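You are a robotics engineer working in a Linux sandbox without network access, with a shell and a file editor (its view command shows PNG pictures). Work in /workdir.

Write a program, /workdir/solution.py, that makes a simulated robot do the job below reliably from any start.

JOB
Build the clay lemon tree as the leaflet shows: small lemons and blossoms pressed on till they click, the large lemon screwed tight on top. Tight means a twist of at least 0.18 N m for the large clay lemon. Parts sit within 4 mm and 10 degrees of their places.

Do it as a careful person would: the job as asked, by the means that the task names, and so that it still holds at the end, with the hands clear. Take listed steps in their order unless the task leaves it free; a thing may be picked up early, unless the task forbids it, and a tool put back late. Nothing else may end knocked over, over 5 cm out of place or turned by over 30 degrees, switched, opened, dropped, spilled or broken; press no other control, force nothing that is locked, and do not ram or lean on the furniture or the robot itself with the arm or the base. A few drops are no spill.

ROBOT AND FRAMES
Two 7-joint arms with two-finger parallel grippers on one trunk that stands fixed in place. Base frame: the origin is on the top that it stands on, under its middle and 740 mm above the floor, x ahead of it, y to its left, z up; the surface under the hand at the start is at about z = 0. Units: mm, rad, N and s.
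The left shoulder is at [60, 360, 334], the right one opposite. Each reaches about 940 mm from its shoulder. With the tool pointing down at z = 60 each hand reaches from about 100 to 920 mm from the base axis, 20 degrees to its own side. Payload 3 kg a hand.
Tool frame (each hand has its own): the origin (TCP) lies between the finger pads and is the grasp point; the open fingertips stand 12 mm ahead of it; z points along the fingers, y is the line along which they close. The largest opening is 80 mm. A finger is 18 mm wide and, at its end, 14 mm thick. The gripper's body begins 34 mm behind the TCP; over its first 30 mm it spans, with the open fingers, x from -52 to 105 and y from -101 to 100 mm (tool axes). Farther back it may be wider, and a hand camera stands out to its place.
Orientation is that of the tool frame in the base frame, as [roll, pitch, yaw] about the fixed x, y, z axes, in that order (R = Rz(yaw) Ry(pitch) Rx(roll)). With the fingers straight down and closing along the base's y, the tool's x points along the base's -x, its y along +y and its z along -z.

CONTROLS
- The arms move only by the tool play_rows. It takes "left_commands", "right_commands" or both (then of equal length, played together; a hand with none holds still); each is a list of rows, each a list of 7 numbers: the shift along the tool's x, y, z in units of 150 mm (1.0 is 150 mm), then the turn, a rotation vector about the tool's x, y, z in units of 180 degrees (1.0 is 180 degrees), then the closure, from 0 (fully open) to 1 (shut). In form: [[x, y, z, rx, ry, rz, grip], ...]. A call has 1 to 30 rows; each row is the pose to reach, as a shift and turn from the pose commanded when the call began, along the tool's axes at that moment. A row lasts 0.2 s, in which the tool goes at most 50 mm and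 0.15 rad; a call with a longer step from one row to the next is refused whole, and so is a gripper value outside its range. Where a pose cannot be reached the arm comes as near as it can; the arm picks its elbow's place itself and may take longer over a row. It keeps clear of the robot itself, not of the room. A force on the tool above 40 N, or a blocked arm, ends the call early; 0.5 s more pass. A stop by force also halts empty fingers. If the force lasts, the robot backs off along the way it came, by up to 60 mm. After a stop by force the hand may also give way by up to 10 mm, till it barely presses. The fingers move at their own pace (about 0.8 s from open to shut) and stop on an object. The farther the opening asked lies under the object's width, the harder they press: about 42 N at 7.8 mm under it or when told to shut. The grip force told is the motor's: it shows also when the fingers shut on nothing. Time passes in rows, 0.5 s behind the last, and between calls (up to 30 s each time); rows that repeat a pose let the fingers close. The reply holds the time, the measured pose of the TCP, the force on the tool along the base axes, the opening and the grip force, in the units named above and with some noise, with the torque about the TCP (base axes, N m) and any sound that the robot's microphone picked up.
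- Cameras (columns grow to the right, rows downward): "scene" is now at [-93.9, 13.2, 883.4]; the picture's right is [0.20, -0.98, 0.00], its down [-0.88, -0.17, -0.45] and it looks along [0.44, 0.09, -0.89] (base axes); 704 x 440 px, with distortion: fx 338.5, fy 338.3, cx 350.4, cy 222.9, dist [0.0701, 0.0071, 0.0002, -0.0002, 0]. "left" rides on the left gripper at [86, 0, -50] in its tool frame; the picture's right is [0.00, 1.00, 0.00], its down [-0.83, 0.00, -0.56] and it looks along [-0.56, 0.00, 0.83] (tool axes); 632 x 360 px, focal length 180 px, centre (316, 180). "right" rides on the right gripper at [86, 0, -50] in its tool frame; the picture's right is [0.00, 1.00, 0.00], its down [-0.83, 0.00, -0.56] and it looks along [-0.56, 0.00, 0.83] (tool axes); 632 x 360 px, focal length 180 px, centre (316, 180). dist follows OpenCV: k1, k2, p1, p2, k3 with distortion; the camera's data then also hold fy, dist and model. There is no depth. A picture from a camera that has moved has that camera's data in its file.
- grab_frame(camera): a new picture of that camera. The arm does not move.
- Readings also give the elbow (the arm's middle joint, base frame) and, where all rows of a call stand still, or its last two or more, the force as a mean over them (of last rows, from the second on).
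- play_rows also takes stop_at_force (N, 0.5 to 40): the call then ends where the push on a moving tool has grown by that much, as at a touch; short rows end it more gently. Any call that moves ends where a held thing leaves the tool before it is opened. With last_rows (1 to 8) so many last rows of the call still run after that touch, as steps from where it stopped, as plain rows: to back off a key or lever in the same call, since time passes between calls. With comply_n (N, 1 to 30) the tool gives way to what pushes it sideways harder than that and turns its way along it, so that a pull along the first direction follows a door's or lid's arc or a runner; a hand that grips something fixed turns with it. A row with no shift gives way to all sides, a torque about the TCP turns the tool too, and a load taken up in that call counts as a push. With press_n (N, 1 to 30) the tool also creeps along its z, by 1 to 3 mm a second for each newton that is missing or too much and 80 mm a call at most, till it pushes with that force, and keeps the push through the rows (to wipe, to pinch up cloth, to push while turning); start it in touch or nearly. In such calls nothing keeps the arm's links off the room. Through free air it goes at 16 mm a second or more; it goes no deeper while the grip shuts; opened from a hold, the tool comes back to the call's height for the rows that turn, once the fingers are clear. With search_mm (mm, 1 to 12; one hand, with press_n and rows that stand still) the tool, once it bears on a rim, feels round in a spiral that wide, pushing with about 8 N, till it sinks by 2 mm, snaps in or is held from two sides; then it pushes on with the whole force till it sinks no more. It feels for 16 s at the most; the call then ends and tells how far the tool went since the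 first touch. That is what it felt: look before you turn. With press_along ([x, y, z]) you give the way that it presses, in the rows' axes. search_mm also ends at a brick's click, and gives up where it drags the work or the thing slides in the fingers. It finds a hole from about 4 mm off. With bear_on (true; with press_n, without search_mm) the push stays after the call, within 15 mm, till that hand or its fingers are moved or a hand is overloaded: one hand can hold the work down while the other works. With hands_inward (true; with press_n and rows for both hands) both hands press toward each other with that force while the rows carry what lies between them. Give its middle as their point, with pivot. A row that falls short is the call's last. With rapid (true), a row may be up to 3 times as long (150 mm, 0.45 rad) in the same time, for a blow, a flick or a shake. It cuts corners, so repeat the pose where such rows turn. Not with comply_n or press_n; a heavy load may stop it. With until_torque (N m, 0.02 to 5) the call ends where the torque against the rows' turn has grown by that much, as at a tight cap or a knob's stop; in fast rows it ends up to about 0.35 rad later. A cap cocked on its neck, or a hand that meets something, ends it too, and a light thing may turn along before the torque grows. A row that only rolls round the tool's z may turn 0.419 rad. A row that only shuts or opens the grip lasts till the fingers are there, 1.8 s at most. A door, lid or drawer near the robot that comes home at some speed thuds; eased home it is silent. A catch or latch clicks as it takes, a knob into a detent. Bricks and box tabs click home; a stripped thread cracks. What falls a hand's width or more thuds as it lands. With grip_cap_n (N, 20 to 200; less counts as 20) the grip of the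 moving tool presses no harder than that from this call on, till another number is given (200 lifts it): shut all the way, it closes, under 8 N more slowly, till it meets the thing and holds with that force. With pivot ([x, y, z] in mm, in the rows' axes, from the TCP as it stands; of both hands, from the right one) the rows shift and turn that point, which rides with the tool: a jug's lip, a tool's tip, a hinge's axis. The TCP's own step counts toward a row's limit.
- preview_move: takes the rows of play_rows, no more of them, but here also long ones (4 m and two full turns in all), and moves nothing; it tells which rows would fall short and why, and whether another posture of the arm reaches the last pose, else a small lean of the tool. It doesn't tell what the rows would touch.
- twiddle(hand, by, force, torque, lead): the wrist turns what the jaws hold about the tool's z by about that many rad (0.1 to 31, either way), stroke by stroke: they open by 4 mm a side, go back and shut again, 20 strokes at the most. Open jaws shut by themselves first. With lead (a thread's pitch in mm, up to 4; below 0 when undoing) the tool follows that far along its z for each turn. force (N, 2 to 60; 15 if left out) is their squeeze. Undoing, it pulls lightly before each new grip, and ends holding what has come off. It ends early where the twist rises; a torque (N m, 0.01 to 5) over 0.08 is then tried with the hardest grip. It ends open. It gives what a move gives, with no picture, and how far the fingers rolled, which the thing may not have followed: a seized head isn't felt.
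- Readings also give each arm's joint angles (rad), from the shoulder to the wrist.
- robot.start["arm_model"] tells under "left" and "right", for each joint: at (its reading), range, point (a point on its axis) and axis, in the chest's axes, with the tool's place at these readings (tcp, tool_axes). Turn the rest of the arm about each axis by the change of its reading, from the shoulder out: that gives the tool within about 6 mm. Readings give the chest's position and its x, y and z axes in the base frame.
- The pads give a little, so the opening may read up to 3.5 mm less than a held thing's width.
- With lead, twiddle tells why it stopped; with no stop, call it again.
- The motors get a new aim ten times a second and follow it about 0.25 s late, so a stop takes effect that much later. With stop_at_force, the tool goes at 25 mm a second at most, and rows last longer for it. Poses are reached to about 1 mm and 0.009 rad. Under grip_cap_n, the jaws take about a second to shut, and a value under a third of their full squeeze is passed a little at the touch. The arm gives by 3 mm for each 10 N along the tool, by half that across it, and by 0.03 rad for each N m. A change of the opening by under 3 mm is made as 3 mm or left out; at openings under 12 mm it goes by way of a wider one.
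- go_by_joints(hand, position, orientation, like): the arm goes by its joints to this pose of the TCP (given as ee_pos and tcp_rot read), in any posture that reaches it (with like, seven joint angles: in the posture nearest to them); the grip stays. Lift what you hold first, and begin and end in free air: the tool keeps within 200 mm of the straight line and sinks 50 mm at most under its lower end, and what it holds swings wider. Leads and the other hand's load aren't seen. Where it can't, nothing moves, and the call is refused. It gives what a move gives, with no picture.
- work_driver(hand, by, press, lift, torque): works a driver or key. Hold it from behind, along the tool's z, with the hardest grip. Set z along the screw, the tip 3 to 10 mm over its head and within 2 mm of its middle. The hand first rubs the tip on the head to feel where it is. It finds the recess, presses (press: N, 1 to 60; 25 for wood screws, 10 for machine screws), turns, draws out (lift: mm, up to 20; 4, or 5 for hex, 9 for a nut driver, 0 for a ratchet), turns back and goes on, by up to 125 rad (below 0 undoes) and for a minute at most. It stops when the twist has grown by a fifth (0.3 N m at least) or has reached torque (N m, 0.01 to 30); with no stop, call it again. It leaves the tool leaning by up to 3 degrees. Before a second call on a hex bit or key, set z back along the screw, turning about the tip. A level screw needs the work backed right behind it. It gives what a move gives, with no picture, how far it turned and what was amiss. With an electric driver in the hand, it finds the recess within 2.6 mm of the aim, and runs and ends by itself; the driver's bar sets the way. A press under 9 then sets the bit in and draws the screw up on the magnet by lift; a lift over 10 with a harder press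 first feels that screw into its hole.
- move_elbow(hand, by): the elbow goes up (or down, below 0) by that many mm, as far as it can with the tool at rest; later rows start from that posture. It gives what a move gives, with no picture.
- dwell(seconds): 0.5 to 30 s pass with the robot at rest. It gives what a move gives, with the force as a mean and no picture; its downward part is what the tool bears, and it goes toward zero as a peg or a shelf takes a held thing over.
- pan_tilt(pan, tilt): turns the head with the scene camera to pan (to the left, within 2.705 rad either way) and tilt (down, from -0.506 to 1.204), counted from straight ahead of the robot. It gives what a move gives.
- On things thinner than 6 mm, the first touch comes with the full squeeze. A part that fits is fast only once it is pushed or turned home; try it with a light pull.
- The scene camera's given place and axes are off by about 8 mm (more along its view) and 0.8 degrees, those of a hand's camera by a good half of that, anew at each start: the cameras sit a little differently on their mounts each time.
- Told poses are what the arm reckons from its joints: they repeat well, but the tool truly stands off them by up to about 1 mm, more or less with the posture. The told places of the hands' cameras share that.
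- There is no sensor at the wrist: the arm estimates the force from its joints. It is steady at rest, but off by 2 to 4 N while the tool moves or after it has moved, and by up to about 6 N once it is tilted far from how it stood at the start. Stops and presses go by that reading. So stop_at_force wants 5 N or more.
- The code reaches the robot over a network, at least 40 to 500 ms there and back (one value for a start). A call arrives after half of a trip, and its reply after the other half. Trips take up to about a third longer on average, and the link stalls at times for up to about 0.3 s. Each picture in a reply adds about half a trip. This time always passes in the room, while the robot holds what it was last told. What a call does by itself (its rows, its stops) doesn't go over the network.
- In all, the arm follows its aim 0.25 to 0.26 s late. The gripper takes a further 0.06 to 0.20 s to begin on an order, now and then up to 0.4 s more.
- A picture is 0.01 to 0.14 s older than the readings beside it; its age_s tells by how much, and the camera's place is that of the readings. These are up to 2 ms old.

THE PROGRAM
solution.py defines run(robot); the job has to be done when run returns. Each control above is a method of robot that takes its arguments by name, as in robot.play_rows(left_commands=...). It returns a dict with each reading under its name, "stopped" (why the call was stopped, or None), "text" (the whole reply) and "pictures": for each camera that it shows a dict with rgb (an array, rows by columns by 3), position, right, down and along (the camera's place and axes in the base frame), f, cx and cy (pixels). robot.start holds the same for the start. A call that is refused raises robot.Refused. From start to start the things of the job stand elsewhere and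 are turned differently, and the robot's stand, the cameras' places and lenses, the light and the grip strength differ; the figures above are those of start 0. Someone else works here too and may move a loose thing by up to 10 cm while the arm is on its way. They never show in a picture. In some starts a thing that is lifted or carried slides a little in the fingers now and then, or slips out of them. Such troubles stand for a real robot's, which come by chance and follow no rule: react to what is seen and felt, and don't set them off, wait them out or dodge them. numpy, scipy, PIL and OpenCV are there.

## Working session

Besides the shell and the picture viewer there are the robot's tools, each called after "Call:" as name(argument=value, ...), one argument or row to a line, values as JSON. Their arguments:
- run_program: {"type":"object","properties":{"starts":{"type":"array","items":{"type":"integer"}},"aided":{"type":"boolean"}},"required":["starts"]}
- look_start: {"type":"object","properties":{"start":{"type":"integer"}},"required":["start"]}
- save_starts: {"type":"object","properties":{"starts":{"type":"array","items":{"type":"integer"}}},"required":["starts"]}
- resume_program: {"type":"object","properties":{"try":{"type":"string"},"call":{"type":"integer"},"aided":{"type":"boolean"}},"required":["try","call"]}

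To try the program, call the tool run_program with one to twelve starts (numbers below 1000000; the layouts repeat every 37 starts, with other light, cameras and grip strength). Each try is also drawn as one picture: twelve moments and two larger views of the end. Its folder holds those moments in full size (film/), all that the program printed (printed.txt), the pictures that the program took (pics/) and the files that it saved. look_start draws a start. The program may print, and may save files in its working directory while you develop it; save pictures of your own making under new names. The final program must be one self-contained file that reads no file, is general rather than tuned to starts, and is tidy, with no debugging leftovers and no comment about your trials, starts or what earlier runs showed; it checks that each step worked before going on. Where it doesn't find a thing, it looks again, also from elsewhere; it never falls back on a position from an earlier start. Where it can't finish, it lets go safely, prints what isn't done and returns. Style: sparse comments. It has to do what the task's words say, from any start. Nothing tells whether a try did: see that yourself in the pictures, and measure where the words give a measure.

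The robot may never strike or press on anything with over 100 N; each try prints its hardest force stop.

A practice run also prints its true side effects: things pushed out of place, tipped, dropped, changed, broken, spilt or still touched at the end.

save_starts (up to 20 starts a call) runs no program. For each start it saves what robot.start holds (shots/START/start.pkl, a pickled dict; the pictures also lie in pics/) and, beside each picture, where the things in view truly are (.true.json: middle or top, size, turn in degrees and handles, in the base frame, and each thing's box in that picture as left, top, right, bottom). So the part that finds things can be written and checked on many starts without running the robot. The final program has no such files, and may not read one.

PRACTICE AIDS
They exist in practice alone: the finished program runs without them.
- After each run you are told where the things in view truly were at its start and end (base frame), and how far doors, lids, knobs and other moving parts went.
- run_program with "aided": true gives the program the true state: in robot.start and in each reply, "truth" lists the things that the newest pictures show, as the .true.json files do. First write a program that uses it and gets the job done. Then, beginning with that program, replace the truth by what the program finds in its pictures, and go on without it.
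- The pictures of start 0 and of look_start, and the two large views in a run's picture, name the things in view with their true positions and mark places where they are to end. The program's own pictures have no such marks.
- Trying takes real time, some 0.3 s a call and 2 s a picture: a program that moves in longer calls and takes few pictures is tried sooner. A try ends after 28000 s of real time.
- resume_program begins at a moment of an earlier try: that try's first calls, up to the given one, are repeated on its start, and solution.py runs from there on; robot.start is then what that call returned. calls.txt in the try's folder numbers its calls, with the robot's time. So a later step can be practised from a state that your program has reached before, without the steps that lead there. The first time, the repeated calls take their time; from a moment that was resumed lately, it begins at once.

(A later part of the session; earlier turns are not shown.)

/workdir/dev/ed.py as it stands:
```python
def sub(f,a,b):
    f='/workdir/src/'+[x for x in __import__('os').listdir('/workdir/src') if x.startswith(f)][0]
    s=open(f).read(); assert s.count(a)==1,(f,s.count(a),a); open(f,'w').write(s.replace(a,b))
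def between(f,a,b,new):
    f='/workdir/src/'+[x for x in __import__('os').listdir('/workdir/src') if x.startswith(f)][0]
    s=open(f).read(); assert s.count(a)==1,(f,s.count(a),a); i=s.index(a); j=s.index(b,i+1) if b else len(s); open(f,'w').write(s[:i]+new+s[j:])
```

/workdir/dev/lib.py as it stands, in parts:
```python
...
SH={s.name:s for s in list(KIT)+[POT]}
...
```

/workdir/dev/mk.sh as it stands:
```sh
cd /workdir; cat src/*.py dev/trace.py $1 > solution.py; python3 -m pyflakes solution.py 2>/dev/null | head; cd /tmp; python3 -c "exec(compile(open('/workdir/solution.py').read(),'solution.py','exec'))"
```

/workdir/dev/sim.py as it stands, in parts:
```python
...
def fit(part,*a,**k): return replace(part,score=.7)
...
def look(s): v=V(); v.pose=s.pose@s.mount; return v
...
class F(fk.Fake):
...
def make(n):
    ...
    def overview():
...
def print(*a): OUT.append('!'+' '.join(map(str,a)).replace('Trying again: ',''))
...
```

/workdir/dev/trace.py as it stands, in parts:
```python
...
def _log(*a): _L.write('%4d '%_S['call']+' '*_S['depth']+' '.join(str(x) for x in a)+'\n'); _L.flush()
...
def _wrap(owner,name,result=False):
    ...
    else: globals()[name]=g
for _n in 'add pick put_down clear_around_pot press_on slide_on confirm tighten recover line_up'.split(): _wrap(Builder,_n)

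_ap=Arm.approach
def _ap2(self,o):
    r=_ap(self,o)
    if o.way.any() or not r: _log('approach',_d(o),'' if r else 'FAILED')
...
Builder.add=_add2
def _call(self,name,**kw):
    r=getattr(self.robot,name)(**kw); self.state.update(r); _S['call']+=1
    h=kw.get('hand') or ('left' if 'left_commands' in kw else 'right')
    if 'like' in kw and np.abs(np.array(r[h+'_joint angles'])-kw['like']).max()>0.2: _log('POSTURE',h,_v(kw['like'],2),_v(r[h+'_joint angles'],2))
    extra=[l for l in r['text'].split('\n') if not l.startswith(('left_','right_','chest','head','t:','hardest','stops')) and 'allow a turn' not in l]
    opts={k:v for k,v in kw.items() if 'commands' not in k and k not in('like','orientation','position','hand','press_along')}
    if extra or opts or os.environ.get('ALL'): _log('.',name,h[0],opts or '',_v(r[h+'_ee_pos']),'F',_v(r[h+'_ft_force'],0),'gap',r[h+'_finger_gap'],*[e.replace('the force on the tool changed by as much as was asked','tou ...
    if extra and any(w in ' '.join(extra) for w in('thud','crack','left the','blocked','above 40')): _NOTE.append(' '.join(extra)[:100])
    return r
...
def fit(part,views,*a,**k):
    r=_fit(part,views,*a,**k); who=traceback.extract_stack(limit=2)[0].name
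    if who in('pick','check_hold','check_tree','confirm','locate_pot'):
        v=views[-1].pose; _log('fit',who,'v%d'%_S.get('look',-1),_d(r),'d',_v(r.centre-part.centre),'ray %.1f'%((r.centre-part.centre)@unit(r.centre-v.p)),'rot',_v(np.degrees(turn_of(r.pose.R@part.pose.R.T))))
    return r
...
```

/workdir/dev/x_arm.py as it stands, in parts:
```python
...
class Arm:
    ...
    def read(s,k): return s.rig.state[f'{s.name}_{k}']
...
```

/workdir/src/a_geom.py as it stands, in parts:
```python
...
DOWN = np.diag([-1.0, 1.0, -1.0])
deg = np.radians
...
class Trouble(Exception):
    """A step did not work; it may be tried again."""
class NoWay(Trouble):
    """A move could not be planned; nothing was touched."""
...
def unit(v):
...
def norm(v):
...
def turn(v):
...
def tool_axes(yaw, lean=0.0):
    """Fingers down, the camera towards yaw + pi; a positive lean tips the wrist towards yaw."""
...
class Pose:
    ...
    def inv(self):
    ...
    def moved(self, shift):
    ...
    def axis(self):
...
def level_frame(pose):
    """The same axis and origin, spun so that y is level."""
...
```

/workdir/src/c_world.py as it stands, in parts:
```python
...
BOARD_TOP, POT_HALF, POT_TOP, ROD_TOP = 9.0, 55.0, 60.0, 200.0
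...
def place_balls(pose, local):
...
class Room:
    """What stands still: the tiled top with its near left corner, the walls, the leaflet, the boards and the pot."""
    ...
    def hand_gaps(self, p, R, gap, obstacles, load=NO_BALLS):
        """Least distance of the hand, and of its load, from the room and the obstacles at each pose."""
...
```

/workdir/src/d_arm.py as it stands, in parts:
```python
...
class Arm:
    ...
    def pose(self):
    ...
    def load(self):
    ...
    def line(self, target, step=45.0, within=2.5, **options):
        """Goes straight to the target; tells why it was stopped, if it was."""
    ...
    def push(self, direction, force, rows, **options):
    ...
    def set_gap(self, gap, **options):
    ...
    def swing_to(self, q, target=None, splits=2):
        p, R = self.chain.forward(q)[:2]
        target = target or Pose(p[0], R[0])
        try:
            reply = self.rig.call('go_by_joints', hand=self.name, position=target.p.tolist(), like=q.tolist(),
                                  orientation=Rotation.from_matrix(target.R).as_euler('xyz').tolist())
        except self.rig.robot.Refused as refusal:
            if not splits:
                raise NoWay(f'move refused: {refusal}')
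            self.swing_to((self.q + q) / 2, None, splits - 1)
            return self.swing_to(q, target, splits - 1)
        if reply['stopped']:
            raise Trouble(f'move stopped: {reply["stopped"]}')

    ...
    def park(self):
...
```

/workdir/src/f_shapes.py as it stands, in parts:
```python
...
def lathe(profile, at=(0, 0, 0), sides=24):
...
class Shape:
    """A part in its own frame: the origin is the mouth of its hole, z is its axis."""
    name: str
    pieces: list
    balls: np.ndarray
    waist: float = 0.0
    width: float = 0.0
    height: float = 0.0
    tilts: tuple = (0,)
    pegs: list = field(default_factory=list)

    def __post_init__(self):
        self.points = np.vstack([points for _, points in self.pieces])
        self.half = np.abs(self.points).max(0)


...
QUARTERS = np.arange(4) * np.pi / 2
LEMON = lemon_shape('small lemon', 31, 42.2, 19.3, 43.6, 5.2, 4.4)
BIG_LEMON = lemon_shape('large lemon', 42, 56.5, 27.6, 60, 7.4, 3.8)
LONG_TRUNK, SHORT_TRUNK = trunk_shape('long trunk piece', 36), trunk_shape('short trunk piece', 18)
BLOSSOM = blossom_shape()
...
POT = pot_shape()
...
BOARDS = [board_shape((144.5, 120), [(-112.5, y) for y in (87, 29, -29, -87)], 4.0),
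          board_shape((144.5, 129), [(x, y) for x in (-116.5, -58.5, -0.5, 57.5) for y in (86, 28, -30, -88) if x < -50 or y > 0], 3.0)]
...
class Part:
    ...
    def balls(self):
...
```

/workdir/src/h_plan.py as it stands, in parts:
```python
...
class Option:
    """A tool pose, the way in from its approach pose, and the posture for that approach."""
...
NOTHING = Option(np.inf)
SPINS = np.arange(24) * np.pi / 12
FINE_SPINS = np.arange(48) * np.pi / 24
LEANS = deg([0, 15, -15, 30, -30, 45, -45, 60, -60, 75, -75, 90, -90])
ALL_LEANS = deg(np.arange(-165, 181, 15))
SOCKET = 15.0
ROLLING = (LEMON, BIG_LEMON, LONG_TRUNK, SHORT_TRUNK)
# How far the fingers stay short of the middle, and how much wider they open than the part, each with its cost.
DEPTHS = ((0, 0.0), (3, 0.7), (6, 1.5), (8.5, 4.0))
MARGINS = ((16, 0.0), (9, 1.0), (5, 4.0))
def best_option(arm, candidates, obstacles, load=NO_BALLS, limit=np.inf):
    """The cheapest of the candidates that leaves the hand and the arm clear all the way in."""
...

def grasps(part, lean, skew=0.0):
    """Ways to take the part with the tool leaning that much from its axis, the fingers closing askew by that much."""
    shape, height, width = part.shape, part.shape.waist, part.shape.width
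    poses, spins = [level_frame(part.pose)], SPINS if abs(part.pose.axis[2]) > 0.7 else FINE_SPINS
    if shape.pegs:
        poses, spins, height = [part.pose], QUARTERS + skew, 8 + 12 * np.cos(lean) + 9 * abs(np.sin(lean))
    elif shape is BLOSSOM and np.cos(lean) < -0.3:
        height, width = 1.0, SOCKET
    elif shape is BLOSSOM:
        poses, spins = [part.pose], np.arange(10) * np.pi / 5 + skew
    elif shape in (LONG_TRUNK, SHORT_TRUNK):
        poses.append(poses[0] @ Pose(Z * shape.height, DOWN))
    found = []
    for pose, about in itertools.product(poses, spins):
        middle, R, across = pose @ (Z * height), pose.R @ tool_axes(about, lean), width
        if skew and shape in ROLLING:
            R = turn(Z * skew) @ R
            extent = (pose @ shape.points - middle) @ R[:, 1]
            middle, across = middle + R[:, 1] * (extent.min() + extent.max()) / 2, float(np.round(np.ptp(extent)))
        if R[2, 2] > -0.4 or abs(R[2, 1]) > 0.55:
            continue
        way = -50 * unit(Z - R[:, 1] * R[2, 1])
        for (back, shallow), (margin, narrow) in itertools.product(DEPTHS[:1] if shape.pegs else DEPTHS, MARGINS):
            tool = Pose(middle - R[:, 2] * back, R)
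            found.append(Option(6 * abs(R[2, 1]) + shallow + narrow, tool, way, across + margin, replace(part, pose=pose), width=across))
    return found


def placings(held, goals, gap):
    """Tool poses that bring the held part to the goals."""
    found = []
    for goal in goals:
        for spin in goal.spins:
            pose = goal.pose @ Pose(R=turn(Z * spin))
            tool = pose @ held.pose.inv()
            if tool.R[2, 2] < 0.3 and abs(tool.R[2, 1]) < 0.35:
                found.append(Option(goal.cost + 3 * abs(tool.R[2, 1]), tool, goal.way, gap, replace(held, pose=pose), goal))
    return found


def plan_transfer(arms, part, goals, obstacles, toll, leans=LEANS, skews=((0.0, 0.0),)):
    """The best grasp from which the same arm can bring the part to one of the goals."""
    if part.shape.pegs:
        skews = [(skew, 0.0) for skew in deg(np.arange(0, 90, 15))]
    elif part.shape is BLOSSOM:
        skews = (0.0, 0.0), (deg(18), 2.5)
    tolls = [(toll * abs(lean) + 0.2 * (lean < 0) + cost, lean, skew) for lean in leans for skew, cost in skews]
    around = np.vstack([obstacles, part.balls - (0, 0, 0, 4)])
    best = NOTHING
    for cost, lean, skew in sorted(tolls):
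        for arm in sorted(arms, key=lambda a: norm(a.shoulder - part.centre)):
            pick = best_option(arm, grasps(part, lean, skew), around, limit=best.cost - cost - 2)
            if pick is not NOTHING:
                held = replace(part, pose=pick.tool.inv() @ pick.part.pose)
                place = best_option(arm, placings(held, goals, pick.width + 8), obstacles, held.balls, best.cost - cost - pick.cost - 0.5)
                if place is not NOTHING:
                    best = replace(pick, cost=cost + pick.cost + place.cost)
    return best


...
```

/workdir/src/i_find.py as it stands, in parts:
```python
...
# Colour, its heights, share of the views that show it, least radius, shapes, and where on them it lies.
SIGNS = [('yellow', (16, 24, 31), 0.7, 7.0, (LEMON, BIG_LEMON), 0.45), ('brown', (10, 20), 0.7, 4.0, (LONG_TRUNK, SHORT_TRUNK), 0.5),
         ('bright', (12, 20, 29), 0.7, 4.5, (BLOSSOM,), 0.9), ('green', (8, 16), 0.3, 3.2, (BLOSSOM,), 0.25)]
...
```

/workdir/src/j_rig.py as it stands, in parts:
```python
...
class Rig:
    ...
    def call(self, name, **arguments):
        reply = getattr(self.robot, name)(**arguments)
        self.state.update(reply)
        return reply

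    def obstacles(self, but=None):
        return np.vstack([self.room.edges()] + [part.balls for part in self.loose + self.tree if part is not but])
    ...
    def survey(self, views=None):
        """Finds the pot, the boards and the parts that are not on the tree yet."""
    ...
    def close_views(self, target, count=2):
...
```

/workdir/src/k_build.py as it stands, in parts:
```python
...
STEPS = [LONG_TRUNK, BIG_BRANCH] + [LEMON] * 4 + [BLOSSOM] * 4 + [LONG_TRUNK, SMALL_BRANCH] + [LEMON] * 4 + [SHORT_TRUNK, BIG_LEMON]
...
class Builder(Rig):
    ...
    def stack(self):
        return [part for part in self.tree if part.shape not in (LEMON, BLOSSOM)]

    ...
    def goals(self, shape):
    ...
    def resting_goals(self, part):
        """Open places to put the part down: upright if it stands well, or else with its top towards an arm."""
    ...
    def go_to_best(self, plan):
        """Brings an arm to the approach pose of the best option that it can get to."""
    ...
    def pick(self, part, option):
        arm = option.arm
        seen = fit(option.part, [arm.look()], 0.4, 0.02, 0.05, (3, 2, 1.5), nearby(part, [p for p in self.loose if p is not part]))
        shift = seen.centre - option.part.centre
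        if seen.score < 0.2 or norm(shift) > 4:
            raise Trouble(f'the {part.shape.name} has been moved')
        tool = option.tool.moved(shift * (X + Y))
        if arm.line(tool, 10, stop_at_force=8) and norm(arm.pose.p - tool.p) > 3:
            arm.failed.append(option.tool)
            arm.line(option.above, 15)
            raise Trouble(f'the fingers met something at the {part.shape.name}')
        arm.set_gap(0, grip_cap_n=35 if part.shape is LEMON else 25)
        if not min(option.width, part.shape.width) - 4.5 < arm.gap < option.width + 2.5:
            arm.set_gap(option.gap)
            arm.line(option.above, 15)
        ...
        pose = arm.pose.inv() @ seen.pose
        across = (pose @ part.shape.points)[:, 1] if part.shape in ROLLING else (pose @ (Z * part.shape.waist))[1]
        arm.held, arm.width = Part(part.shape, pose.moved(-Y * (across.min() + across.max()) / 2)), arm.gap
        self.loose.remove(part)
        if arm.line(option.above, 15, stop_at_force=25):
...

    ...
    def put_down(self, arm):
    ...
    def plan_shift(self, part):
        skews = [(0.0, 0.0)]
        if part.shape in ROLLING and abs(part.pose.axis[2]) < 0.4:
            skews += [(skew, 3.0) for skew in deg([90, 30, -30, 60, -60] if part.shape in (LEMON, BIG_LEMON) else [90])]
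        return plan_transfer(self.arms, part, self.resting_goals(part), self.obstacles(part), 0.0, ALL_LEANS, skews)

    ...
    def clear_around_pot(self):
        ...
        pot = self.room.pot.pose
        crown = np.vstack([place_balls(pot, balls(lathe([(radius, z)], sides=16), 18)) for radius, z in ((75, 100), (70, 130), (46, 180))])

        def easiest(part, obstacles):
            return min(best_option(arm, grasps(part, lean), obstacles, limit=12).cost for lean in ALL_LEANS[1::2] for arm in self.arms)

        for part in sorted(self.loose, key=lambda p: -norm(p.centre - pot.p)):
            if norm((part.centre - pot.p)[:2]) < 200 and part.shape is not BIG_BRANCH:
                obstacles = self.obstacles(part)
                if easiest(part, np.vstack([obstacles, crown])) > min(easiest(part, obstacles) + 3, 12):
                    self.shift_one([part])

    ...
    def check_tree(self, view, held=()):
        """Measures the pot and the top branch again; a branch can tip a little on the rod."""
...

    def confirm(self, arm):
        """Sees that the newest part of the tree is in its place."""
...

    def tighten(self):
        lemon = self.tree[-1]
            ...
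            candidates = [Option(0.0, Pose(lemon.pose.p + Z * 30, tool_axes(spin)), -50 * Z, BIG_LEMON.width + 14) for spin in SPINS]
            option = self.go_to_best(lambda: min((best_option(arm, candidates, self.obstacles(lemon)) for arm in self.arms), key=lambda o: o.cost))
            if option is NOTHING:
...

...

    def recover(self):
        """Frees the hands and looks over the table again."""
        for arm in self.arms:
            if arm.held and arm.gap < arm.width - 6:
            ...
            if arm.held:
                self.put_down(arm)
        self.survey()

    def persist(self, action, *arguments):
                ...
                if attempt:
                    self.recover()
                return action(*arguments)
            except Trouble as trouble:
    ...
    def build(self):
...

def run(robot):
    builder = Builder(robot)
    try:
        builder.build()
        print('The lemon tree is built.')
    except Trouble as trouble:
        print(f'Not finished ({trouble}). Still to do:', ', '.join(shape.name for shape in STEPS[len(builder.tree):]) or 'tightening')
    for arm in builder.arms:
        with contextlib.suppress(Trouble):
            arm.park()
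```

```bash
cd /workdir && cat > dev/lg.sh <<'EOF'
# lg.sh RUN from to : compact log
awk -v a=$2 -v b=$3 '$1>=a && $1<=b' /workdir/runs/$1*/log.txt | grep -v "^ *[0-9]* \{5,\}[a-z]* \?[a-z]*\( piece\)\?(" | grep -v "> pick\|> line_up\|> press_on\|> slide_on\|> confirm\|> inspect\|check_tree v[0-9]* pot\|stop_at_force': 25\|stop_at_force': 10" | sed "s/play_rows //; s/stopped in row [0-9]* ([a-z]* hand)://; s/'//g; s/ \+/ /g; s/ ray [-0-9.]*//; s/ x([-0-9. ]*)//; s/ h-\?[0-9]* y-\?[0-9.]*//; s/small lemon/sl/; s/large branch/LB/; s/small branch/SB/; s/ piece//; s/check_//; s/stop_at_force/saf/; s/the \(left\|right\) tool went since the first touch/went/" | cut -c1-${4:-170}
EOF
sh dev/lg.sh 025 48 420 | grep -v "fit pick\|grip_cap\|saf: 8"
```

```text
 48 > survey
 48 fit locate_pot v11 pot(284.3 52.4 -0.3) t0 s0.76 d (2.8 3.4 -0.2) rot (-0.0 -0.0 0.2)
 48 < survey v11 (-105.0 651.0 0.0) pot(284.3 52.4 -0.3) t0 s0.76 [(-1.6 -4.5 6.7), (1.9 5.7 6.4)]
 48 > add long trunk 1
 57 < inspect v13 long trunk(242.1 459.5 0.0) t0 s0.66 err(-0.1 -0.5 -0.0) dtilt -0
 63 approach opt[left c4.2 (244 461 20) z(-0.61 -0.35 -0.71) g38 lean45] 
 71 approach opt[left c0.9 (285 50 124) z(-0.14 0.69 -0.70) g31 lean45] 
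 73 truth held err(0.4 0.1 -0.2) dtilt -0
 73 fit hold v15 long trunk(283.9 52.7 224.6) t1 s0.31 d (0.3 0.2 -0.0) rot (-0.4 0.5 -0.0)
 73 fit hold v15 long trunk(282.9 49.2 225.9) t9 s0.47 d (-0.3 -1.0 1.1) rot (-8.0 2.1 -0.1)
 75 . l {saf: 6} (285.3 49.5 201.1) F (2 3 0) gap 21.6 touch
 76 . l {press_n: 9, search_mm: 4} (285.2 49.5 121.3) F (0 2 2) gap 21.6
 80 fit confirm v16 long trunk(284.2 52.4 59.7) t1 s0.14 d (-0.2 0.1 -0.0) rot (-0.0 -0.6 0.1)
 87 fit confirm v18 long trunk(284.5 51.4 59.6) t1 s0.27 d (-0.0 -0.7 -0.1) rot (-0.1 -1.0 -0.1)
 87 > clear_around_pot
 95 < inspect v20 large lemon(189.2 209.6 29.1) t85 s0.69 
 98 approach opt[right c5.6 (207 188 31) z(0.06 -0.07 -1.00) g58 lean90] 
 103 > put_down right
 106 approach opt[right c5.2 (452 -407 21) z(-0.00 -0.01 -1.00) g50 lean90] 
 108 truth held 
 108 fit hold v22 large lemon(471.6 -425.7 70.8) t90 s0.34 d (-0.1 0.1 -0.1) rot (-0.0 -0.0 -0.2)
 108 fit hold v22 large lemon(470.3 -424.6 73.1) t91 s0.38 d (-1.3 1.4 1.9) rot (-0.6 -0.2 -0.6)
 109 . r {saf: 6} (451.5 -408.0 22.4) F (-0 -1 2) gap 41.2 touch
 122 < inspect v24 sl(175.0 -60.5 18.0) t98 s0.76 err(-0.4 -0.1 0.1) dtilt 0
 127 approach opt[left c14.2 (193 -50 21) z(-0.02 -0.39 -0.92) g58 lean83] 
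 132 > put_down left
 135 approach opt[left c8.5 (421 -151 31) z(0.10 0.01 -0.99) g46 lean83] 
 137 truth held err(1.8 1.5 -1.5) dtilt -0 BAD
 137 fit hold v26 sl(435.6 -165.3 74.7) t90 s0.14 d (-0.1 0.1 -0.1) rot (-0.1 -0.1 0.1)
 137 fit hold v26 sl(437.5 -164.5 75.1) t98 s0.45 d (3.2 2.0 -2.2) rot (-3.7 -7.0 -4.7)
 138 . l {saf: 6} (420.8 -150.9 32.6) F (1 1 1) gap 37.4
 140 > add LB 2
 150 < inspect v28 LB(367.9 303.3 9.1) t0 s0.71 err(0.1 -0.3 -0.1) dtilt -0
 153 approach opt[right c1.6 (368 303 29) z(-0.00 0.00 -1.00) g41 lean-0] 
 161 approach opt[right c0.6 (284 52 187) z(-0.00 0.00 -1.00) g34 lean-0] 
 163 truth held err(0.6 -0.2 0.5) dtilt -0
 163 fit hold v30 LB(284.9 52.1 225.2) t0 s0.58 d (0.5 0.2 0.6) rot (0.1 0.2 0.1)
 163 fit hold v30 LB(285.0 52.1 225.3) t0 s0.57 d (0.6 0.2 0.7) rot (0.1 0.2 0.1)
 165 . r {saf: 6} (284.4 52.1 187.9) F (-0 -0 1) gap 24.8
 169 fit tree v31 LB(284.9 52.6 95.9) t0 s0.59 d (0.5 0.3 0.2) rot (0.1 -0.0 0.0)
 169 fit confirm v31 LB(285.1 52.6 96.6) t0 s0.60 d (0.3 -0.0 0.7) rot (0.0 -0.0 -0.0)
 169 > add sl 3
 177 < inspect v33 sl(270.3 -236.3 9.0) t0 s0.74 err(-0.3 0.3 0.2) dtilt -0
 181 approach opt[left c0.6 (270 -236 28) z(-0.00 -0.00 -1.00) g47 lean-0] 
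 189 approach opt[left c0.2 (332 -1 125) z(-0.03 0.05 -1.00) g39 lean0] 
 191 truth held err(0.7 0.6 -0.1) dtilt 1
 191 fit hold v35 sl(330.7 0.2 150.0) t3 s0.21 d (-0.0 0.2 -0.2) rot (0.1 0.4 0.0)
 191 fit hold v35 sl(332.0 -1.7 148.4) t2 s0.32 d (0.1 -0.3 -1.7) rot (-4.2 -2.9 -0.3)
 191 fit tree v35 LB(284.8 52.8 96.0) t0 s0.47 d (-0.2 0.1 0.1) rot (0.1 -0.1 -0.0)
 193 . l {saf: 6} (331.7 -0.9 124.8) F (1 -1 1) gap 29.8
 194 . l {press_n: 9} (331.9 -1.3 119.6) F (-1 -1 7) gap 29.8
 195 . l {press_n: 13} (331.8 -1.8 117.9) F (-2 0 12) gap 30.0 heard: snap
 200 fit tree v36 LB(283.9 52.9 96.8) t5 s0.48 d (-0.2 -0.7 0.7) rot (3.5 3.0 0.0)
 200 fit confirm v36 sl(330.1 0.4 100.1) t6 s0.77 d (-0.0 0.0 0.1) rot (1.5 0.5 0.6)
 200 > add sl 4
 208 < inspect v38 sl(269.3 -177.7 8.3) t1 s0.77 
 211 approach opt[left c1.7 (270 -177 28) z(-0.02 -0.01 -1.00) g47 lean-0] 
 218 approach opt[left c1.4 (231 5 125) z(0.02 0.03 -1.00) g39 lean-1] 
 220 truth held 
 220 fit hold v40 sl(232.3 5.3 150.7) t3 s0.50 d (0.1 -0.2 0.2) rot (-0.3 -0.2 0.0)
 220 fit hold v40 sl(233.2 5.0 151.1) t2 s0.58 d (1.1 -0.2 0.6) rot (-1.0 0.3 -1.5)
 220 fit tree v40 LB(284.1 52.4 96.6) t5 s0.49 d (0.1 -0.3 -0.2) rot (0.2 -0.0 -0.1)
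 222 . l {saf: 6} (231.0 4.0 127.0) F (0 0 -1) gap 30.1 touch
 223 . l {press_n: 9} (230.9 3.7 118.6) F (-5 0 6) gap 30.1 heard: snap
 227 fit tree v41 LB(285.0 52.3 96.2) t3 s0.48 d (0.1 0.1 -0.4) rot (-0.5 -3.3 0.7)
 227 fit confirm v41 sl(233.6 5.2 103.2) t4 s0.75 d (0.7 -0.0 1.1) rot (0.5 0.0 0.5)
 227 > add sl 5
 235 < inspect v43 sl(344.6 -359.0 17.7) t97 s0.65 
 240 approach opt[right c12.7 (365 -364 21) z(-0.34 0.21 -0.92) g47 lean-75] 
 249 approach opt[right c4.3 (338 104 125) z(-0.13 -0.97 -0.22) g39 lean-75] 
 251 truth held 
 251 fit hold v45 sl(337.2 97.8 150.3) t3 s0.38 d (0.2 0.1 0.0) rot (-0.2 -0.0 0.0)
 251 fit hold v45 sl(337.2 99.9 149.5) t4 s0.45 d (0.6 1.0 -0.8) rot (3.3 1.2 1.4)
 251 fit tree v45 LB(285.3 53.5 95.4) t4 s0.34 d (0.2 0.9 -0.8) rot (0.5 -1.3 -0.1)
 253 . r {saf: 6} (338.1 104.8 124.5) F (0 2 2) gap 30.1
 254 . r {press_n: 9} (338.3 104.2 121.2) F (-1 0 6) gap 30.1
 255 . r {press_n: 13} (338.3 104.2 118.6) F (1 2 11) gap 30.1 heard: snap
 260 fit tree v46 LB(284.6 53.3 95.3) t2 s0.28 d (-0.4 0.3 -0.0) rot (-2.4 1.1 -1.0)
 260 fit confirm v46 sl(337.3 101.7 105.2) t7 s0.45 d (0.0 0.9 -1.1) rot (5.6 -0.1 -0.2)
 260 > add sl 6
 270 < inspect v48 sl(368.7 -125.9 22.8) t85 s0.79 err(-0.6 0.4 0.3) dtilt -1
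 274 approach opt[right c11.1 (356 -110 30) z(0.02 -0.21 -0.98) g47 lean-75] 
 283 approach opt[right c3.7 (238 112 125) z(-0.12 -0.97 -0.23) g39 lean-75] 
 285 truth held err(-1.1 -0.1 0.5) dtilt 0
 285 fit hold v50 sl(237.8 106.0 149.1) t3 s0.42 d (-0.2 -0.0 -0.2) rot (0.1 0.0 0.0)
 285 fit hold v50 sl(238.4 108.0 148.1) t3 s0.51 d (-0.1 1.2 -1.1) rot (2.6 -1.3 0.2)
 285 fit tree v50 LB(284.4 53.6 94.8) t1 s0.43 d (-0.0 0.4 -0.5) rot (-0.4 1.0 0.4)
 290 . r {saf: 6} (238.7 112.2 125.2) F (0 1 3) gap 30.1
 291 . r {press_n: 9} (238.7 112.0 122.3) F (2 -0 5) gap 30.1
 292 . r {press_n: 13} (238.6 111.8 119.8) F (1 -0 12) gap 30.2 heard: snap
 297 fit tree v51 LB(284.3 52.9 95.5) t0 s0.42 d (-0.1 -0.5 0.7) rot (-0.6 -0.2 -0.1)
 297 fit confirm v51 sl(239.2 108.9 105.0) t8 s0.48 d (0.4 0.8 -0.2) rot (7.6 -1.6 -0.0)
 297 > add blossom 7
 306 < inspect v53 blossom(212.2 -236.2 9.0) t0 s0.51 err(-0.2 0.2 0.5) dtilt -0
 310 approach opt[left c0.8 (212 -236 28) z(0.00 -0.00 -1.00) g44 lean-0] 
 317 POSTURE left (0.75 -0.03 0.05 2.59 0.05 0.64 -0.35) (0.48 -0.04 0.32 2.59 0.07 0.64 -0.36)
 318 approach opt[left c0.5 (359 48 123) z(-0.05 0.01 -1.00) g37 lean1] 
 320 truth held err(-0.7 -0.3 0.1) dtilt -0
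 320 fit hold v55 blossom(358.4 47.9 149.5) t3 s0.47 d (-0.0 0.2 -0.2) rot (-0.2 -0.1 0.1)
 320 fit hold v55 blossom(358.4 47.9 149.6) t2 s0.50 d (-0.3 0.5 -0.1) rot (-1.0 -0.9 1.5)
 320 fit tree v55 LB(284.5 51.8 95.9) t0 s0.56 d (0.3 -1.2 0.4) rot (-0.4 0.0 -0.2)
 322 . l {saf: 6} (359.2 46.9 123.9) F (1 -1 2) gap 27.6
 323 . l {press_n: 9} (358.7 46.3 120.1) F (-1 1 8) gap 27.6
 324 . l {press_n: 13} (358.6 46.1 118.9) F (-2 1 12) gap 27.4 heard: snap
 329 fit tree v56 LB(283.7 51.9 95.8) t0 s0.56 d (-0.8 0.0 -0.0) rot (0.1 0.2 -0.1)
 329 fit confirm v56 blossom(358.0 46.8 106.0) t1 s0.45 d (-0.0 0.5 1.5) rot (-0.3 -1.4 0.4)
 329 > add blossom 8
 338 < inspect v58 blossom(211.9 -294.3 9.0) t0 s0.46 err(0.1 0.3 0.5) dtilt -0
 342 approach opt[left c2.3 (212 -294 28) z(-0.00 -0.00 -1.00) g44 lean-0] 
 350 approach opt[left c0.9 (278 -23 123) z(0.01 0.06 -1.00) g36 lean0] 
 352 truth held err(1.0 0.1 0.2) dtilt -0
 352 fit hold v60 blossom(278.4 -21.7 149.3) t3 s0.50 d (0.4 0.1 -0.4) rot (0.0 0.0 0.0)
 352 fit hold v60 blossom(280.8 -20.4 152.3) t5 s0.45 d (4.5 2.3 2.6) rot (-2.3 5.1 1.2)
 352 fit tree v60 LB(284.0 52.0 95.7) t0 s0.56 d (0.3 0.2 -0.2) rot (0.1 -0.3 0.1)
 354 . l {saf: 6} (278.8 -22.6 123.6) F (-1 -0 3) gap 27.4
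 355 . l {press_n: 9} (279.2 -23.4 120.4) F (-1 0 7) gap 27.4
 356 . l {press_n: 13} (279.2 -23.1 118.4) F (-0 1 12) gap 27.4 heard: snap
 361 fit tree v61 LB(284.2 52.5 95.6) t0 s0.55 d (0.2 0.5 -0.1) rot (0.1 0.1 0.7)
 361 fit confirm v61 blossom(280.5 -21.2 105.3) t1 s0.44 d (0.6 -0.0 1.1) rot (0.5 -0.6 -0.6)
 361 > add blossom 9
 370 < inspect v63 blossom(220.1 -128.9 9.0) t0 s0.53 err(-0.1 -0.1 0.5) dtilt -0
 374 approach opt[left c4.2 (220 -129 28) z(-0.00 0.00 -1.00) g44 lean-0] 
 382 approach opt[left c3.8 (209 57 124) z(0.05 0.01 -1.00) g36 lean1] 
 384 truth held err(0.3 -0.6 0.1) dtilt 0
 384 fit hold v65 blossom(210.5 57.2 149.4) t3 s0.36 d (0.1 0.3 -0.3) rot (0.0 -0.5 0.0)
 384 fit hold v65 blossom(211.0 56.9 149.5) t7 s0.44 d (-0.3 0.6 -0.3) rot (-2.0 -3.2 0.3)
 384 fit tree v65 LB(284.2 52.7 96.1) t0 s0.53 d (-0.2 0.2 0.5) rot (-0.3 -0.2 0.1)
 386 . l {saf: 6} (209.2 57.6 124.3) F (-0 0 2) gap 27.6
 387 . l {press_n: 9} (209.5 56.6 120.5) F (-1 1 7) gap 27.6
 388 . l {press_n: 13} (209.1 56.7 119.1) F (-1 2 12) gap 27.6 heard: snap
 393 fit tree v66 LB(284.2 52.4 96.4) t1 s0.52 d (-0.1 -0.2 0.3) rot (0.2 -0.3 0.2)
 393 fit confirm v66 blossom(211.2 56.5 106.4) t4 s0.59 d (-0.1 0.7 1.6) rot (-2.8 -3.0 1.2)
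 393 > add blossom 10
 402 < inspect v68 blossom(438.5 -59.8 6.3) t68 s0.52 err(-0.6 0.1 -0.2) dtilt 1
 402 ! add Trouble(no grasp brings the blossom to the tree)
 402 > recover
 402 > survey
```

```bash
cd /workdir && cat >> dev/lib.py <<'EOF'
def load_ck(b,f):
    d=pickle.load(open(f,'rb')); b.room=Room(); b.room.corner=d['corner']; b.loose,b.tree=[],[]
    for k,name,p,R,sc,seat in d['parts']:
        if k=='pot': b.room.pot=Part(POT,Pose(p,R),sc)
        elif k=='board': b.room.boards.append(Part(BOARDS[int(p[1]<d['corner'][1]-600)],Pose(p,R),sc))
        else: getattr(b,k).append(Part(SH[name],Pose(p,R),sc,(b.tree[seat[0]],seat[1]) if seat else (None,None)))
    for a,(p,R,bal) in zip(b.arms,d['arms']): a.correction,a.balance=Pose(p,R),bal
    return d
EOF
cat > dev/t3.py <<'EOF'
__name__='x'; exec(open('/workdir/dev/sim.py').read()); del print
b=make(0); b.overview(); load_ck(b,'runs/025_start0/ck10.pkl'); p=[p for p in b.loose if p.shape is BLOSSOM][0]
print(p.pose.p,p.pose.axis,(level_frame(p.pose).R.T@p.pose.R)[:2,0])
obs=np.vstack([b.obstacles(p),p.balls-(0,0,0,4)])
for lean in ALL_LEANS:
  for skew in (0,deg(18)):
    g=grasps(p,lean,skew)
    if not g: continue
    a=b.arms[1]; P,R=np.array([c.tool.p for c in g]),np.array([c.tool.R for c in g])
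    gp=np.array([a.hand_gaps(c.tool.p[None],c.tool.R[None],c.gap,obs)[0] for c in g]); k=gp.argmax()
    os_=[best_option(a,g,obs) for a in b.arms]; o=min(os_,key=lambda o:o.cost); pl=sh=None
    if o is not NOTHING:
        held=replace(p,pose=o.tool.inv()@o.part.pose); pl=best_option(o.arm,placings(held,b.goals(BLOSSOM),o.width+8),b.obstacles(p),held.balls).cost
        sh=best_option(o.arm,placings(held,b.resting_goals(p),o.width+8),b.obstacles(p),held.balls).cost
    print(round(np.degrees(lean)),round(np.degrees(skew)),len(g),gp.max().round(1),g[k].tool.p.round(),g[k].tool.R[2].round(2),[round(o.cost,1) for o in os_],pl,sh)
EOF
python3 dev/t3.py
```

```text
[438.20243177 -59.59008981   7.82466171] [-0.07678148  0.92855067  0.363178  ] [0.99445075 0.10520313]
-135 0 12 -69.2 [439. -66.  12.] [-0.92  0.   -0.4 ] [inf, inf] None None
-135 18 12 -69.2 [439. -66.  12.] [-0.92  0.   -0.4 ] [inf, inf] None None
-120 0 108 -40.9 [438. -65.  13.] [-0.78 -0.12 -0.62] [inf, inf] None None
-120 18 108 -40.9 [438. -65.  13.] [-0.78 -0.12 -0.62] [inf, inf] None None
-105 0 24 -19.9 [434. -45.  19.] [-0.56 -0.47 -0.69] [inf, inf] None None
-105 18 24 -20.7 [437. -42.  15.] [-0.59 -0.19 -0.79] [inf, inf] None None
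-90 0 24 -11.2 [433. -45.  22.] [-0.36 -0.47 -0.81] [inf, inf] None None
-90 18 24 -10.2 [435. -45.  23.] [-0.36 -0.19 -0.91] [inf, inf] None None
-75 0 24 -19.5 [437. -42.  15.] [-0.14 -0.47 -0.87] [inf, inf] None None
-75 18 24 -3.0 [435. -43.  23.] [-0.11 -0.19 -0.97] [inf, inf] None None
-60 0 24 -23.1 [437. -42.  15.] [ 0.09 -0.47 -0.88] [inf, inf] None None
-60 18 24 -20.4 [437. -42.  15.] [ 0.14 -0.19 -0.97] [inf, inf] None None
-45 0 24 -28.5 [437. -38.  23.] [ 0.4   0.1  -0.91] [inf, inf] None None
-45 18 24 -24.6 [437. -42.  15.] [ 0.39 -0.19 -0.9 ] [inf, inf] None None
-30 0 24 -31.9 [437. -36.  21.] [ 0.62  0.1  -0.78] [inf, inf] None None
-30 18 24 -25.4 [436. -40.  17.] [ 0.61 -0.19 -0.77] [inf, inf] None None
-15 0 24 -20.9 [435. -35.  20.] [ 0.69 -0.47 -0.56] [inf, inf] None None
-15 18 24 -22.6 [436. -35.  20.] [ 0.79 -0.19 -0.59] [inf, inf] None None
15 0 24 -30.0 [435. -35.  20.] [-0.69  0.47 -0.56] [inf, inf] None None
15 18 24 -37.5 [436. -35.  20.] [-0.79  0.19 -0.59] [inf, inf] None None
30 0 24 -31.9 [437. -36.  21.] [-0.62 -0.1  -0.78] [inf, inf] None None
30 18 24 -25.4 [436. -40.  17.] [-0.61  0.19 -0.77] [inf, inf] None None
45 0 24 -28.5 [437. -38.  23.] [-0.4  -0.1  -0.91] [inf, inf] None None
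45 18 24 -24.6 [437. -42.  15.] [-0.39  0.19 -0.9 ] [inf, inf] None None
60 0 24 -23.1 [437. -42.  15.] [-0.09  0.47 -0.88] [inf, inf] None None
60 18 24 -20.4 [437. -42.  15.] [-0.14  0.19 -0.97] [inf, inf] None None
75 0 24 -19.5 [437. -42.  15.] [ 0.14  0.47 -0.87] [inf, inf] None None
75 18 24 -3.0 [435. -43.  23.] [ 0.11  0.19 -0.97] [inf, inf] None None
90 0 24 -5.0 [433. -45.  22.] [ 0.36  0.47 -0.81] [inf, inf] None None
90 18 24 -8.0 [435. -45.  23.] [ 0.36  0.19 -0.91] [inf, inf] None None
105 0 24 -12.8 [433. -47.  21.] [ 0.56  0.47 -0.69] [inf, inf] None None
105 18 24 -14.6 [435. -47.  22.] [ 0.59  0.19 -0.79] [inf, inf] None None
120 0 108 -21.1 [437. -61.  10.] [ 0.74  0.36 -0.56] [inf, inf] None None
120 18 108 -21.1 [437. -61.  10.] [ 0.74  0.36 -0.56] [inf, inf] None None
135 0 12 -50.4 [439. -66.  12.] [ 0.92  0.   -0.4 ] [inf, inf] None None
135 18 12 -50.4 [439. -66.  12.] [ 0.92  0.   -0.4 ] [inf, inf] None None
```

```bash
cd /workdir && python3 - <<'EOF'
exec(open('/workdir/dev/ed.py').read())
between('h',"def grasps(","def placings",'''def grasps(part, lean, spin=0.0, skew=0.0):
    """Ways to take the part with the tool leaning that much from its axis.

    The spin is counted from the twigs or petals. With a skew, the hand is turned about the vertical afterwards.
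    """
    shape, height, width = part.shape, part.shape.waist, part.shape.width
    poses, spins = [level_frame(part.pose)], SPINS if abs(part.pose.axis[2]) > 0.7 else FINE_SPINS
    if shape.pegs:
        poses, spins, height = [part.pose], QUARTERS + spin, 8 + 12 * np.cos(lean) + 9 * abs(np.sin(lean))
    elif skew:
        height = shape.height / 2
    elif shape is BLOSSOM and np.cos(lean) < -0.3:
        height, width = 1.0, SOCKET
    elif shape is BLOSSOM:
        poses, spins = [part.pose], np.arange(10) * np.pi / 5 + spin
    elif shape in TRUNKS:
        poses.append(poses[0] @ Pose(Z * shape.height, DOWN))
    found = []
    for pose, about in itertools.product(poses, spins):
        middle, R = pose @ (Z * height), turn(Z * skew) @ pose.R @ tool_axes(about, lean)
        if R[2, 2] > -0.4 or abs(R[2, 1]) > 0.55:
            continue
        if skew:
            extent = (pose @ shape.points - middle) @ R[:, 1]
            middle, width = middle + R[:, 1] * (extent.min() + extent.max()) / 2, float(np.round(np.ptp(extent)))
        way = -50 * unit(Z - R[:, 1] * R[2, 1])
        for (back, shallow), (margin, narrow) in itertools.product(DEPTHS[:1] if shape.pegs else DEPTHS, MARGINS):
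            cost, tool = 6 * abs(R[2, 1]) + shallow + narrow, Pose(middle - R[:, 2] * back, R)
            found.append(Option(cost, tool, way, width + margin, replace(part, pose=pose), width=width, leeway=0.3 * width if skew else 4.0))
    return found


''')
sub('h',"    width: float = 0.0\n","    width: float = 0.0\n    leeway: float = 0.0\n")
sub('h',"ROLLING = (LEMON, BIG_LEMON, LONG_TRUNK, SHORT_TRUNK)\n","")
sub('f',"KIT = {","TRUNKS, FRUIT = (LONG_TRUNK, SHORT_TRUNK), (LEMON, BLOSSOM)\nKIT = {")
sub('i',"4.0, (LONG_TRUNK, SHORT_TRUNK), 0.5)","4.0, TRUNKS, 0.5)")
between('h',"def plan_transfer(","    around = np.vstack",'''def plan_transfer(arms, part, goals, obstacles, toll, leans=LEANS, skews=()):
    """The best grasp from which the same arm can bring the part to one of the goals; a lean costs the toll."""
    turns = [(0.0, spin, 0.0) for spin in deg(np.arange(0, 90, 15) if part.shape.pegs else [0])]
    turns += [(2.5, deg(18), 0.0)] * (part.shape is BLOSSOM) + [(3.0, 0.0, skew) for skew in skews]
    tolls = [(toll * abs(lean) + 0.2 * (lean < 0) + cost, lean, spin, skew) for lean in leans for cost, spin, skew in turns]
''')
sub('h',"for cost, lean, skew in sorted(tolls):","for cost, lean, spin, skew in sorted(tolls):")
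sub('h',"grasps(part, lean, skew), around","grasps(part, lean, spin, skew), around")
sub('k','''        skews = [(0.0, 0.0)]
        if part.shape in ROLLING and abs(part.pose.axis[2]) < 0.4:
            skews += [(skew, 3.0) for skew in deg([90, 30, -30, 60, -60] if part.shape in (LEMON, BIG_LEMON) else [90])]
''','''        skews = deg([90, 30, -30, 60, -60] if part.shape in (LEMON, BIG_LEMON) else [90]) if abs(part.pose.axis[2]) < 0.5 else ()
''')
sub('k',"if not min(option.width, part.shape.width) - 4.5 < arm.gap < option.width + 2.5:","if not -option.leeway < arm.gap - option.width < 2.5:")
sub('k','''        across = (pose @ part.shape.points)[:, 1] if part.shape in ROLLING else (pose @ (Z * part.shape.waist))[1]
''','''        across = (pose @ part.shape.pieces[0][1])[:, 1] if option.width in (part.shape.width, SOCKET) else (pose @ part.shape.points)[:, 1]
''')
s=open('/workdir/src/k_build.py').read().replace("(LEMON, BLOSSOM)","FRUIT"); open('/workdir/src/k_build.py','w').write(s)
between('k',"    def confirm(","    def tighten",'''    def push_home(self, seen):
        """Takes hold of the newest part of the tree where it is seen to hang, and pushes it down."""
        candidates, obstacles = [c for lean in LEANS for c in grasps(seen, lean)], self.obstacles(self.tree[-1])
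        option = self.go_to_best(lambda: easiest(self.arms, candidates, obstacles))
        if option is not NOTHING:
            arm = option.arm
            if not arm.line(option.tool, 10, stop_at_force=8):
                arm.set_gap(0, grip_cap_n=30)
                arm.push(-Z, 25 if seen.shape in FRUIT else 8, 12)
                arm.set_gap(option.gap)
            arm.line(option.above, 16)

    def confirm(self, arm):
        """Sees that the newest part of the tree is in its place."""
        part, views = self.tree[-1], [arm.look()]
        if not part.shape.pegs:
            self.check_tree(views[0])
        rises = (0, 7) if part.shape in FRUIT + (BIG_LEMON,) else np.arange(0, ROD_TOP - part.pose.p[2], 8)
        for attempt in range(4):
            fits = [fit(replace(part, pose=part.pose.moved(Z * rise)), views, 1.2, 0.06, 0.1, (4, 2.5, 1.5), self.tree[:-1]) for rise in rises]
            seen = max(fits, key=lambda p: p.score + 0.08 * (p is fits[0]))
            if seen.score > 0.15 and norm(seen.centre - part.centre) < 3.5:
                part.pose = seen.pose if part.shape.pegs else part.pose
                return
            if attempt and seen.score > 0.3:
                self.push_home(seen)
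            views = self.close_views(part.centre)
        self.tree.pop()
        raise Trouble(f'the {part.shape.name} is not in its place')

''')
sub('h',"def grasps(",'''def easiest(arms, candidates, obstacles, limit=np.inf):
    return min((best_option(arm, candidates, obstacles, limit=limit) for arm in arms), key=lambda option: option.cost)


def grasps(''')
sub('k',"min((best_option(arm, candidates, self.obstacles(lemon)) for arm in self.arms), key=lambda o: o.cost))","easiest(self.arms, candidates, self.obstacles(lemon)))")
sub('k','''        def easiest(part, obstacles):
            return min(best_option(arm, grasps(part, lean), obstacles, limit=12).cost for lean in ALL_LEANS[1::2] for arm in self.arms)

''','')
sub('k','''                obstacles = self.obstacles(part)
                if easiest(part, np.vstack([obstacles, crown])) > min(easiest(part, obstacles) + 3, 12):
''','''                candidates, obstacles = [c for lean in ALL_LEANS for c in grasps(part, lean)], self.obstacles(part)
                limit = min(easiest(self.arms, candidates, obstacles, 9).cost, 9) + 3
                if easiest(self.arms, candidates, np.vstack([obstacles, crown]), limit) is NOTHING:
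''')
sub('k',"        crown = np.vstack([place_balls(pot, balls(lathe([(radius, z)], sides=16), 18)) for radius, z in ((75, 100), (70, 130), (46, 180))])\n\n","        crown = place_balls(pot, balls(lathe([(75, 100), (70, 130), (46, 180)], sides=16), 18))\n")
sub('j','''        reply = getattr(self.robot, name)(**arguments)
''','''        try:
            reply = getattr(self.robot, name)(**arguments)
        except self.robot.Refused as refusal:
            raise NoWay(f'refused: {refusal}') from refusal
''')
sub('d','''        except self.rig.robot.Refused as refusal:
            if not splits:
                raise NoWay(f'move refused: {refusal}')
''','''        except NoWay:
            if not splits:
                raise
''')
between('k',"def run(",None,'''def run(robot):
    builder = Builder(robot)
    try:
        builder.build()
        print('The lemon tree is built.')
    except Trouble as trouble:
        left = [shape.name for shape in STEPS[len(builder.tree):]] + ['tightening the large lemon']
        print(f'Not finished: {trouble}. Still to do: {", ".join(left)}.')
        with contextlib.suppress(Trouble):
            builder.free_hands()
    for arm in builder.arms:
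        with contextlib.suppress(Trouble):
            arm.park()
''')
sub('k','''    def recover(self):
        """Frees the hands and looks over the table again."""
''','''    def free_hands(self):
''')
sub('k',"                self.put_down(arm)\n        self.survey()\n","                self.put_down(arm)\n")
sub('k',"                    self.recover()\n","                    self.free_hands()\n                    self.survey()\n")
s=open('/workdir/dev/trace.py').read()
s=s.replace("tighten recover line_up","tighten free_hands push_home line_up")
s=s.replace("def _call(self,name,**kw):\n    r=getattr(self.robot,name)(**kw); self.state.update(r); _S['call']+=1","_c0=Rig.call\ndef _call(self,name,**kw):\n    try: r=_c0(self,name,**kw)\n    except NoWay as e: _log('REFUSED',name,str(e)[:150]); raise\n    finally: _S['call']+=1")
s=s.replace("if who in('pick','check_hold','check_tree','confirm','locate_pot'):","if who in('pick','check_hold','check_tree','locate_pot') or who=='confirm' and (part.pose.p[2]<_S['z']+1 or r.score>.25):")
s=s.replace("_wrap(Builder,_n)\n","_wrap(Builder,_n)\n_cfm=Builder.confirm\ndef _cfm2(self,arm): _S['z']=self.tree[-1].pose.p[2]; return _cfm(self,arm)\nBuilder.confirm=_cfm2\n")
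open('/workdir/dev/trace.py','w').write(s)
EOF
cp runs/025_start0/v/012.pkl dev/lay/0.pkl; sh dev/mk.sh; export OMP_NUM_THREADS=1 OPENBLAS_NUM_THREADS=1; (nohup python3 dev/sim.py 0 2 15 27 28 32 34 35 7 4 10 12 14 18 31 33 17 21 24 > /tmp/s1 2>&1 &); (nohup python3 dev/sim.py 3 5 6 8 9 11 13 16 19 20 22 23 25 26 29 30 36 > /tmp/s2 2>&1 &) ; sleep 570; cat /tmp/s1 /tmp/s2
```

```text
0 ok 87s 421c [b69R-14c30>70] [ll88R90c7>90] [sl91L106c13>90] sl74L45c11 sl90R90c17
2 FAILED 81s 376c [sl86R-75c9>90] [b3L-0c3>0] [sl87L75c9>90] sl88L-90c12 [!the small lemon cannot be brought to its place in this grasp>90] sl84R-60c9 !no grasp brings the small lemon to the tree
15 ok 47s 378c [sl83R75c10>90] b69L-60c12 st18L15c11
27 ok 48s 394c [sl83L75c8>90] lt92L60c14
28 FAILED 33s 191c !no grasp brings the blossom to the tree
32 ok 76s 424c [sl99R143c14>90] [b175L150c22>100] lt94R-45c10 sl88R90c11 sl85R90c15 sl90L75c17 [ll99R135c7>90]
34 ok 105s 427c [sl90R-90c7>90] [sl90L105c8>90] [b1R30c5>0] [sl87R-87c9>90]
35 ok 67s 403c [sl99L76c11>90] [sl98R107c11>90] sl87L-75c10
3 FAILED 40s 200c sl88L90c17 [!the small lemon cannot be brought to its place in this grasp>90] sl84L60c10 !no grasp brings the blossom to the tree
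5 ok 60s 370c [ll88R-90c9>90] sl90R-45c17 sl88L-75c9 sl88R60c9
6 FAILED 52s 310c !no grasp brings the small lemon to the tree
8 FAILED 54s 297c sl88L90c16 b68L60c16 sl84R75c12 !no grasp brings the small lemon to the tree
9 ok 74s 391c [sl88R-28c11>90] [sl88R-75c10>90] sl90R75c10
11 FAILED 60s 326c [ll88R-60c5>90] !no grasp brings the small lemon to the tree
13 ok 53s 367c [ll88R120c6>90] [sl88R75c13>90]
FAKE: short left [245. 457. 157.]
16 ok 51s 370c [sl88L73c13>90] sl84R90c10 sl98L-90c15 st0L0c9
19 ok 69s 400c [sl84L-60c9>90] [b0R0c3>0]
20 FAILED 45s 204c [sl84R-75c8>90] !no grasp brings the blossom to the tree
```

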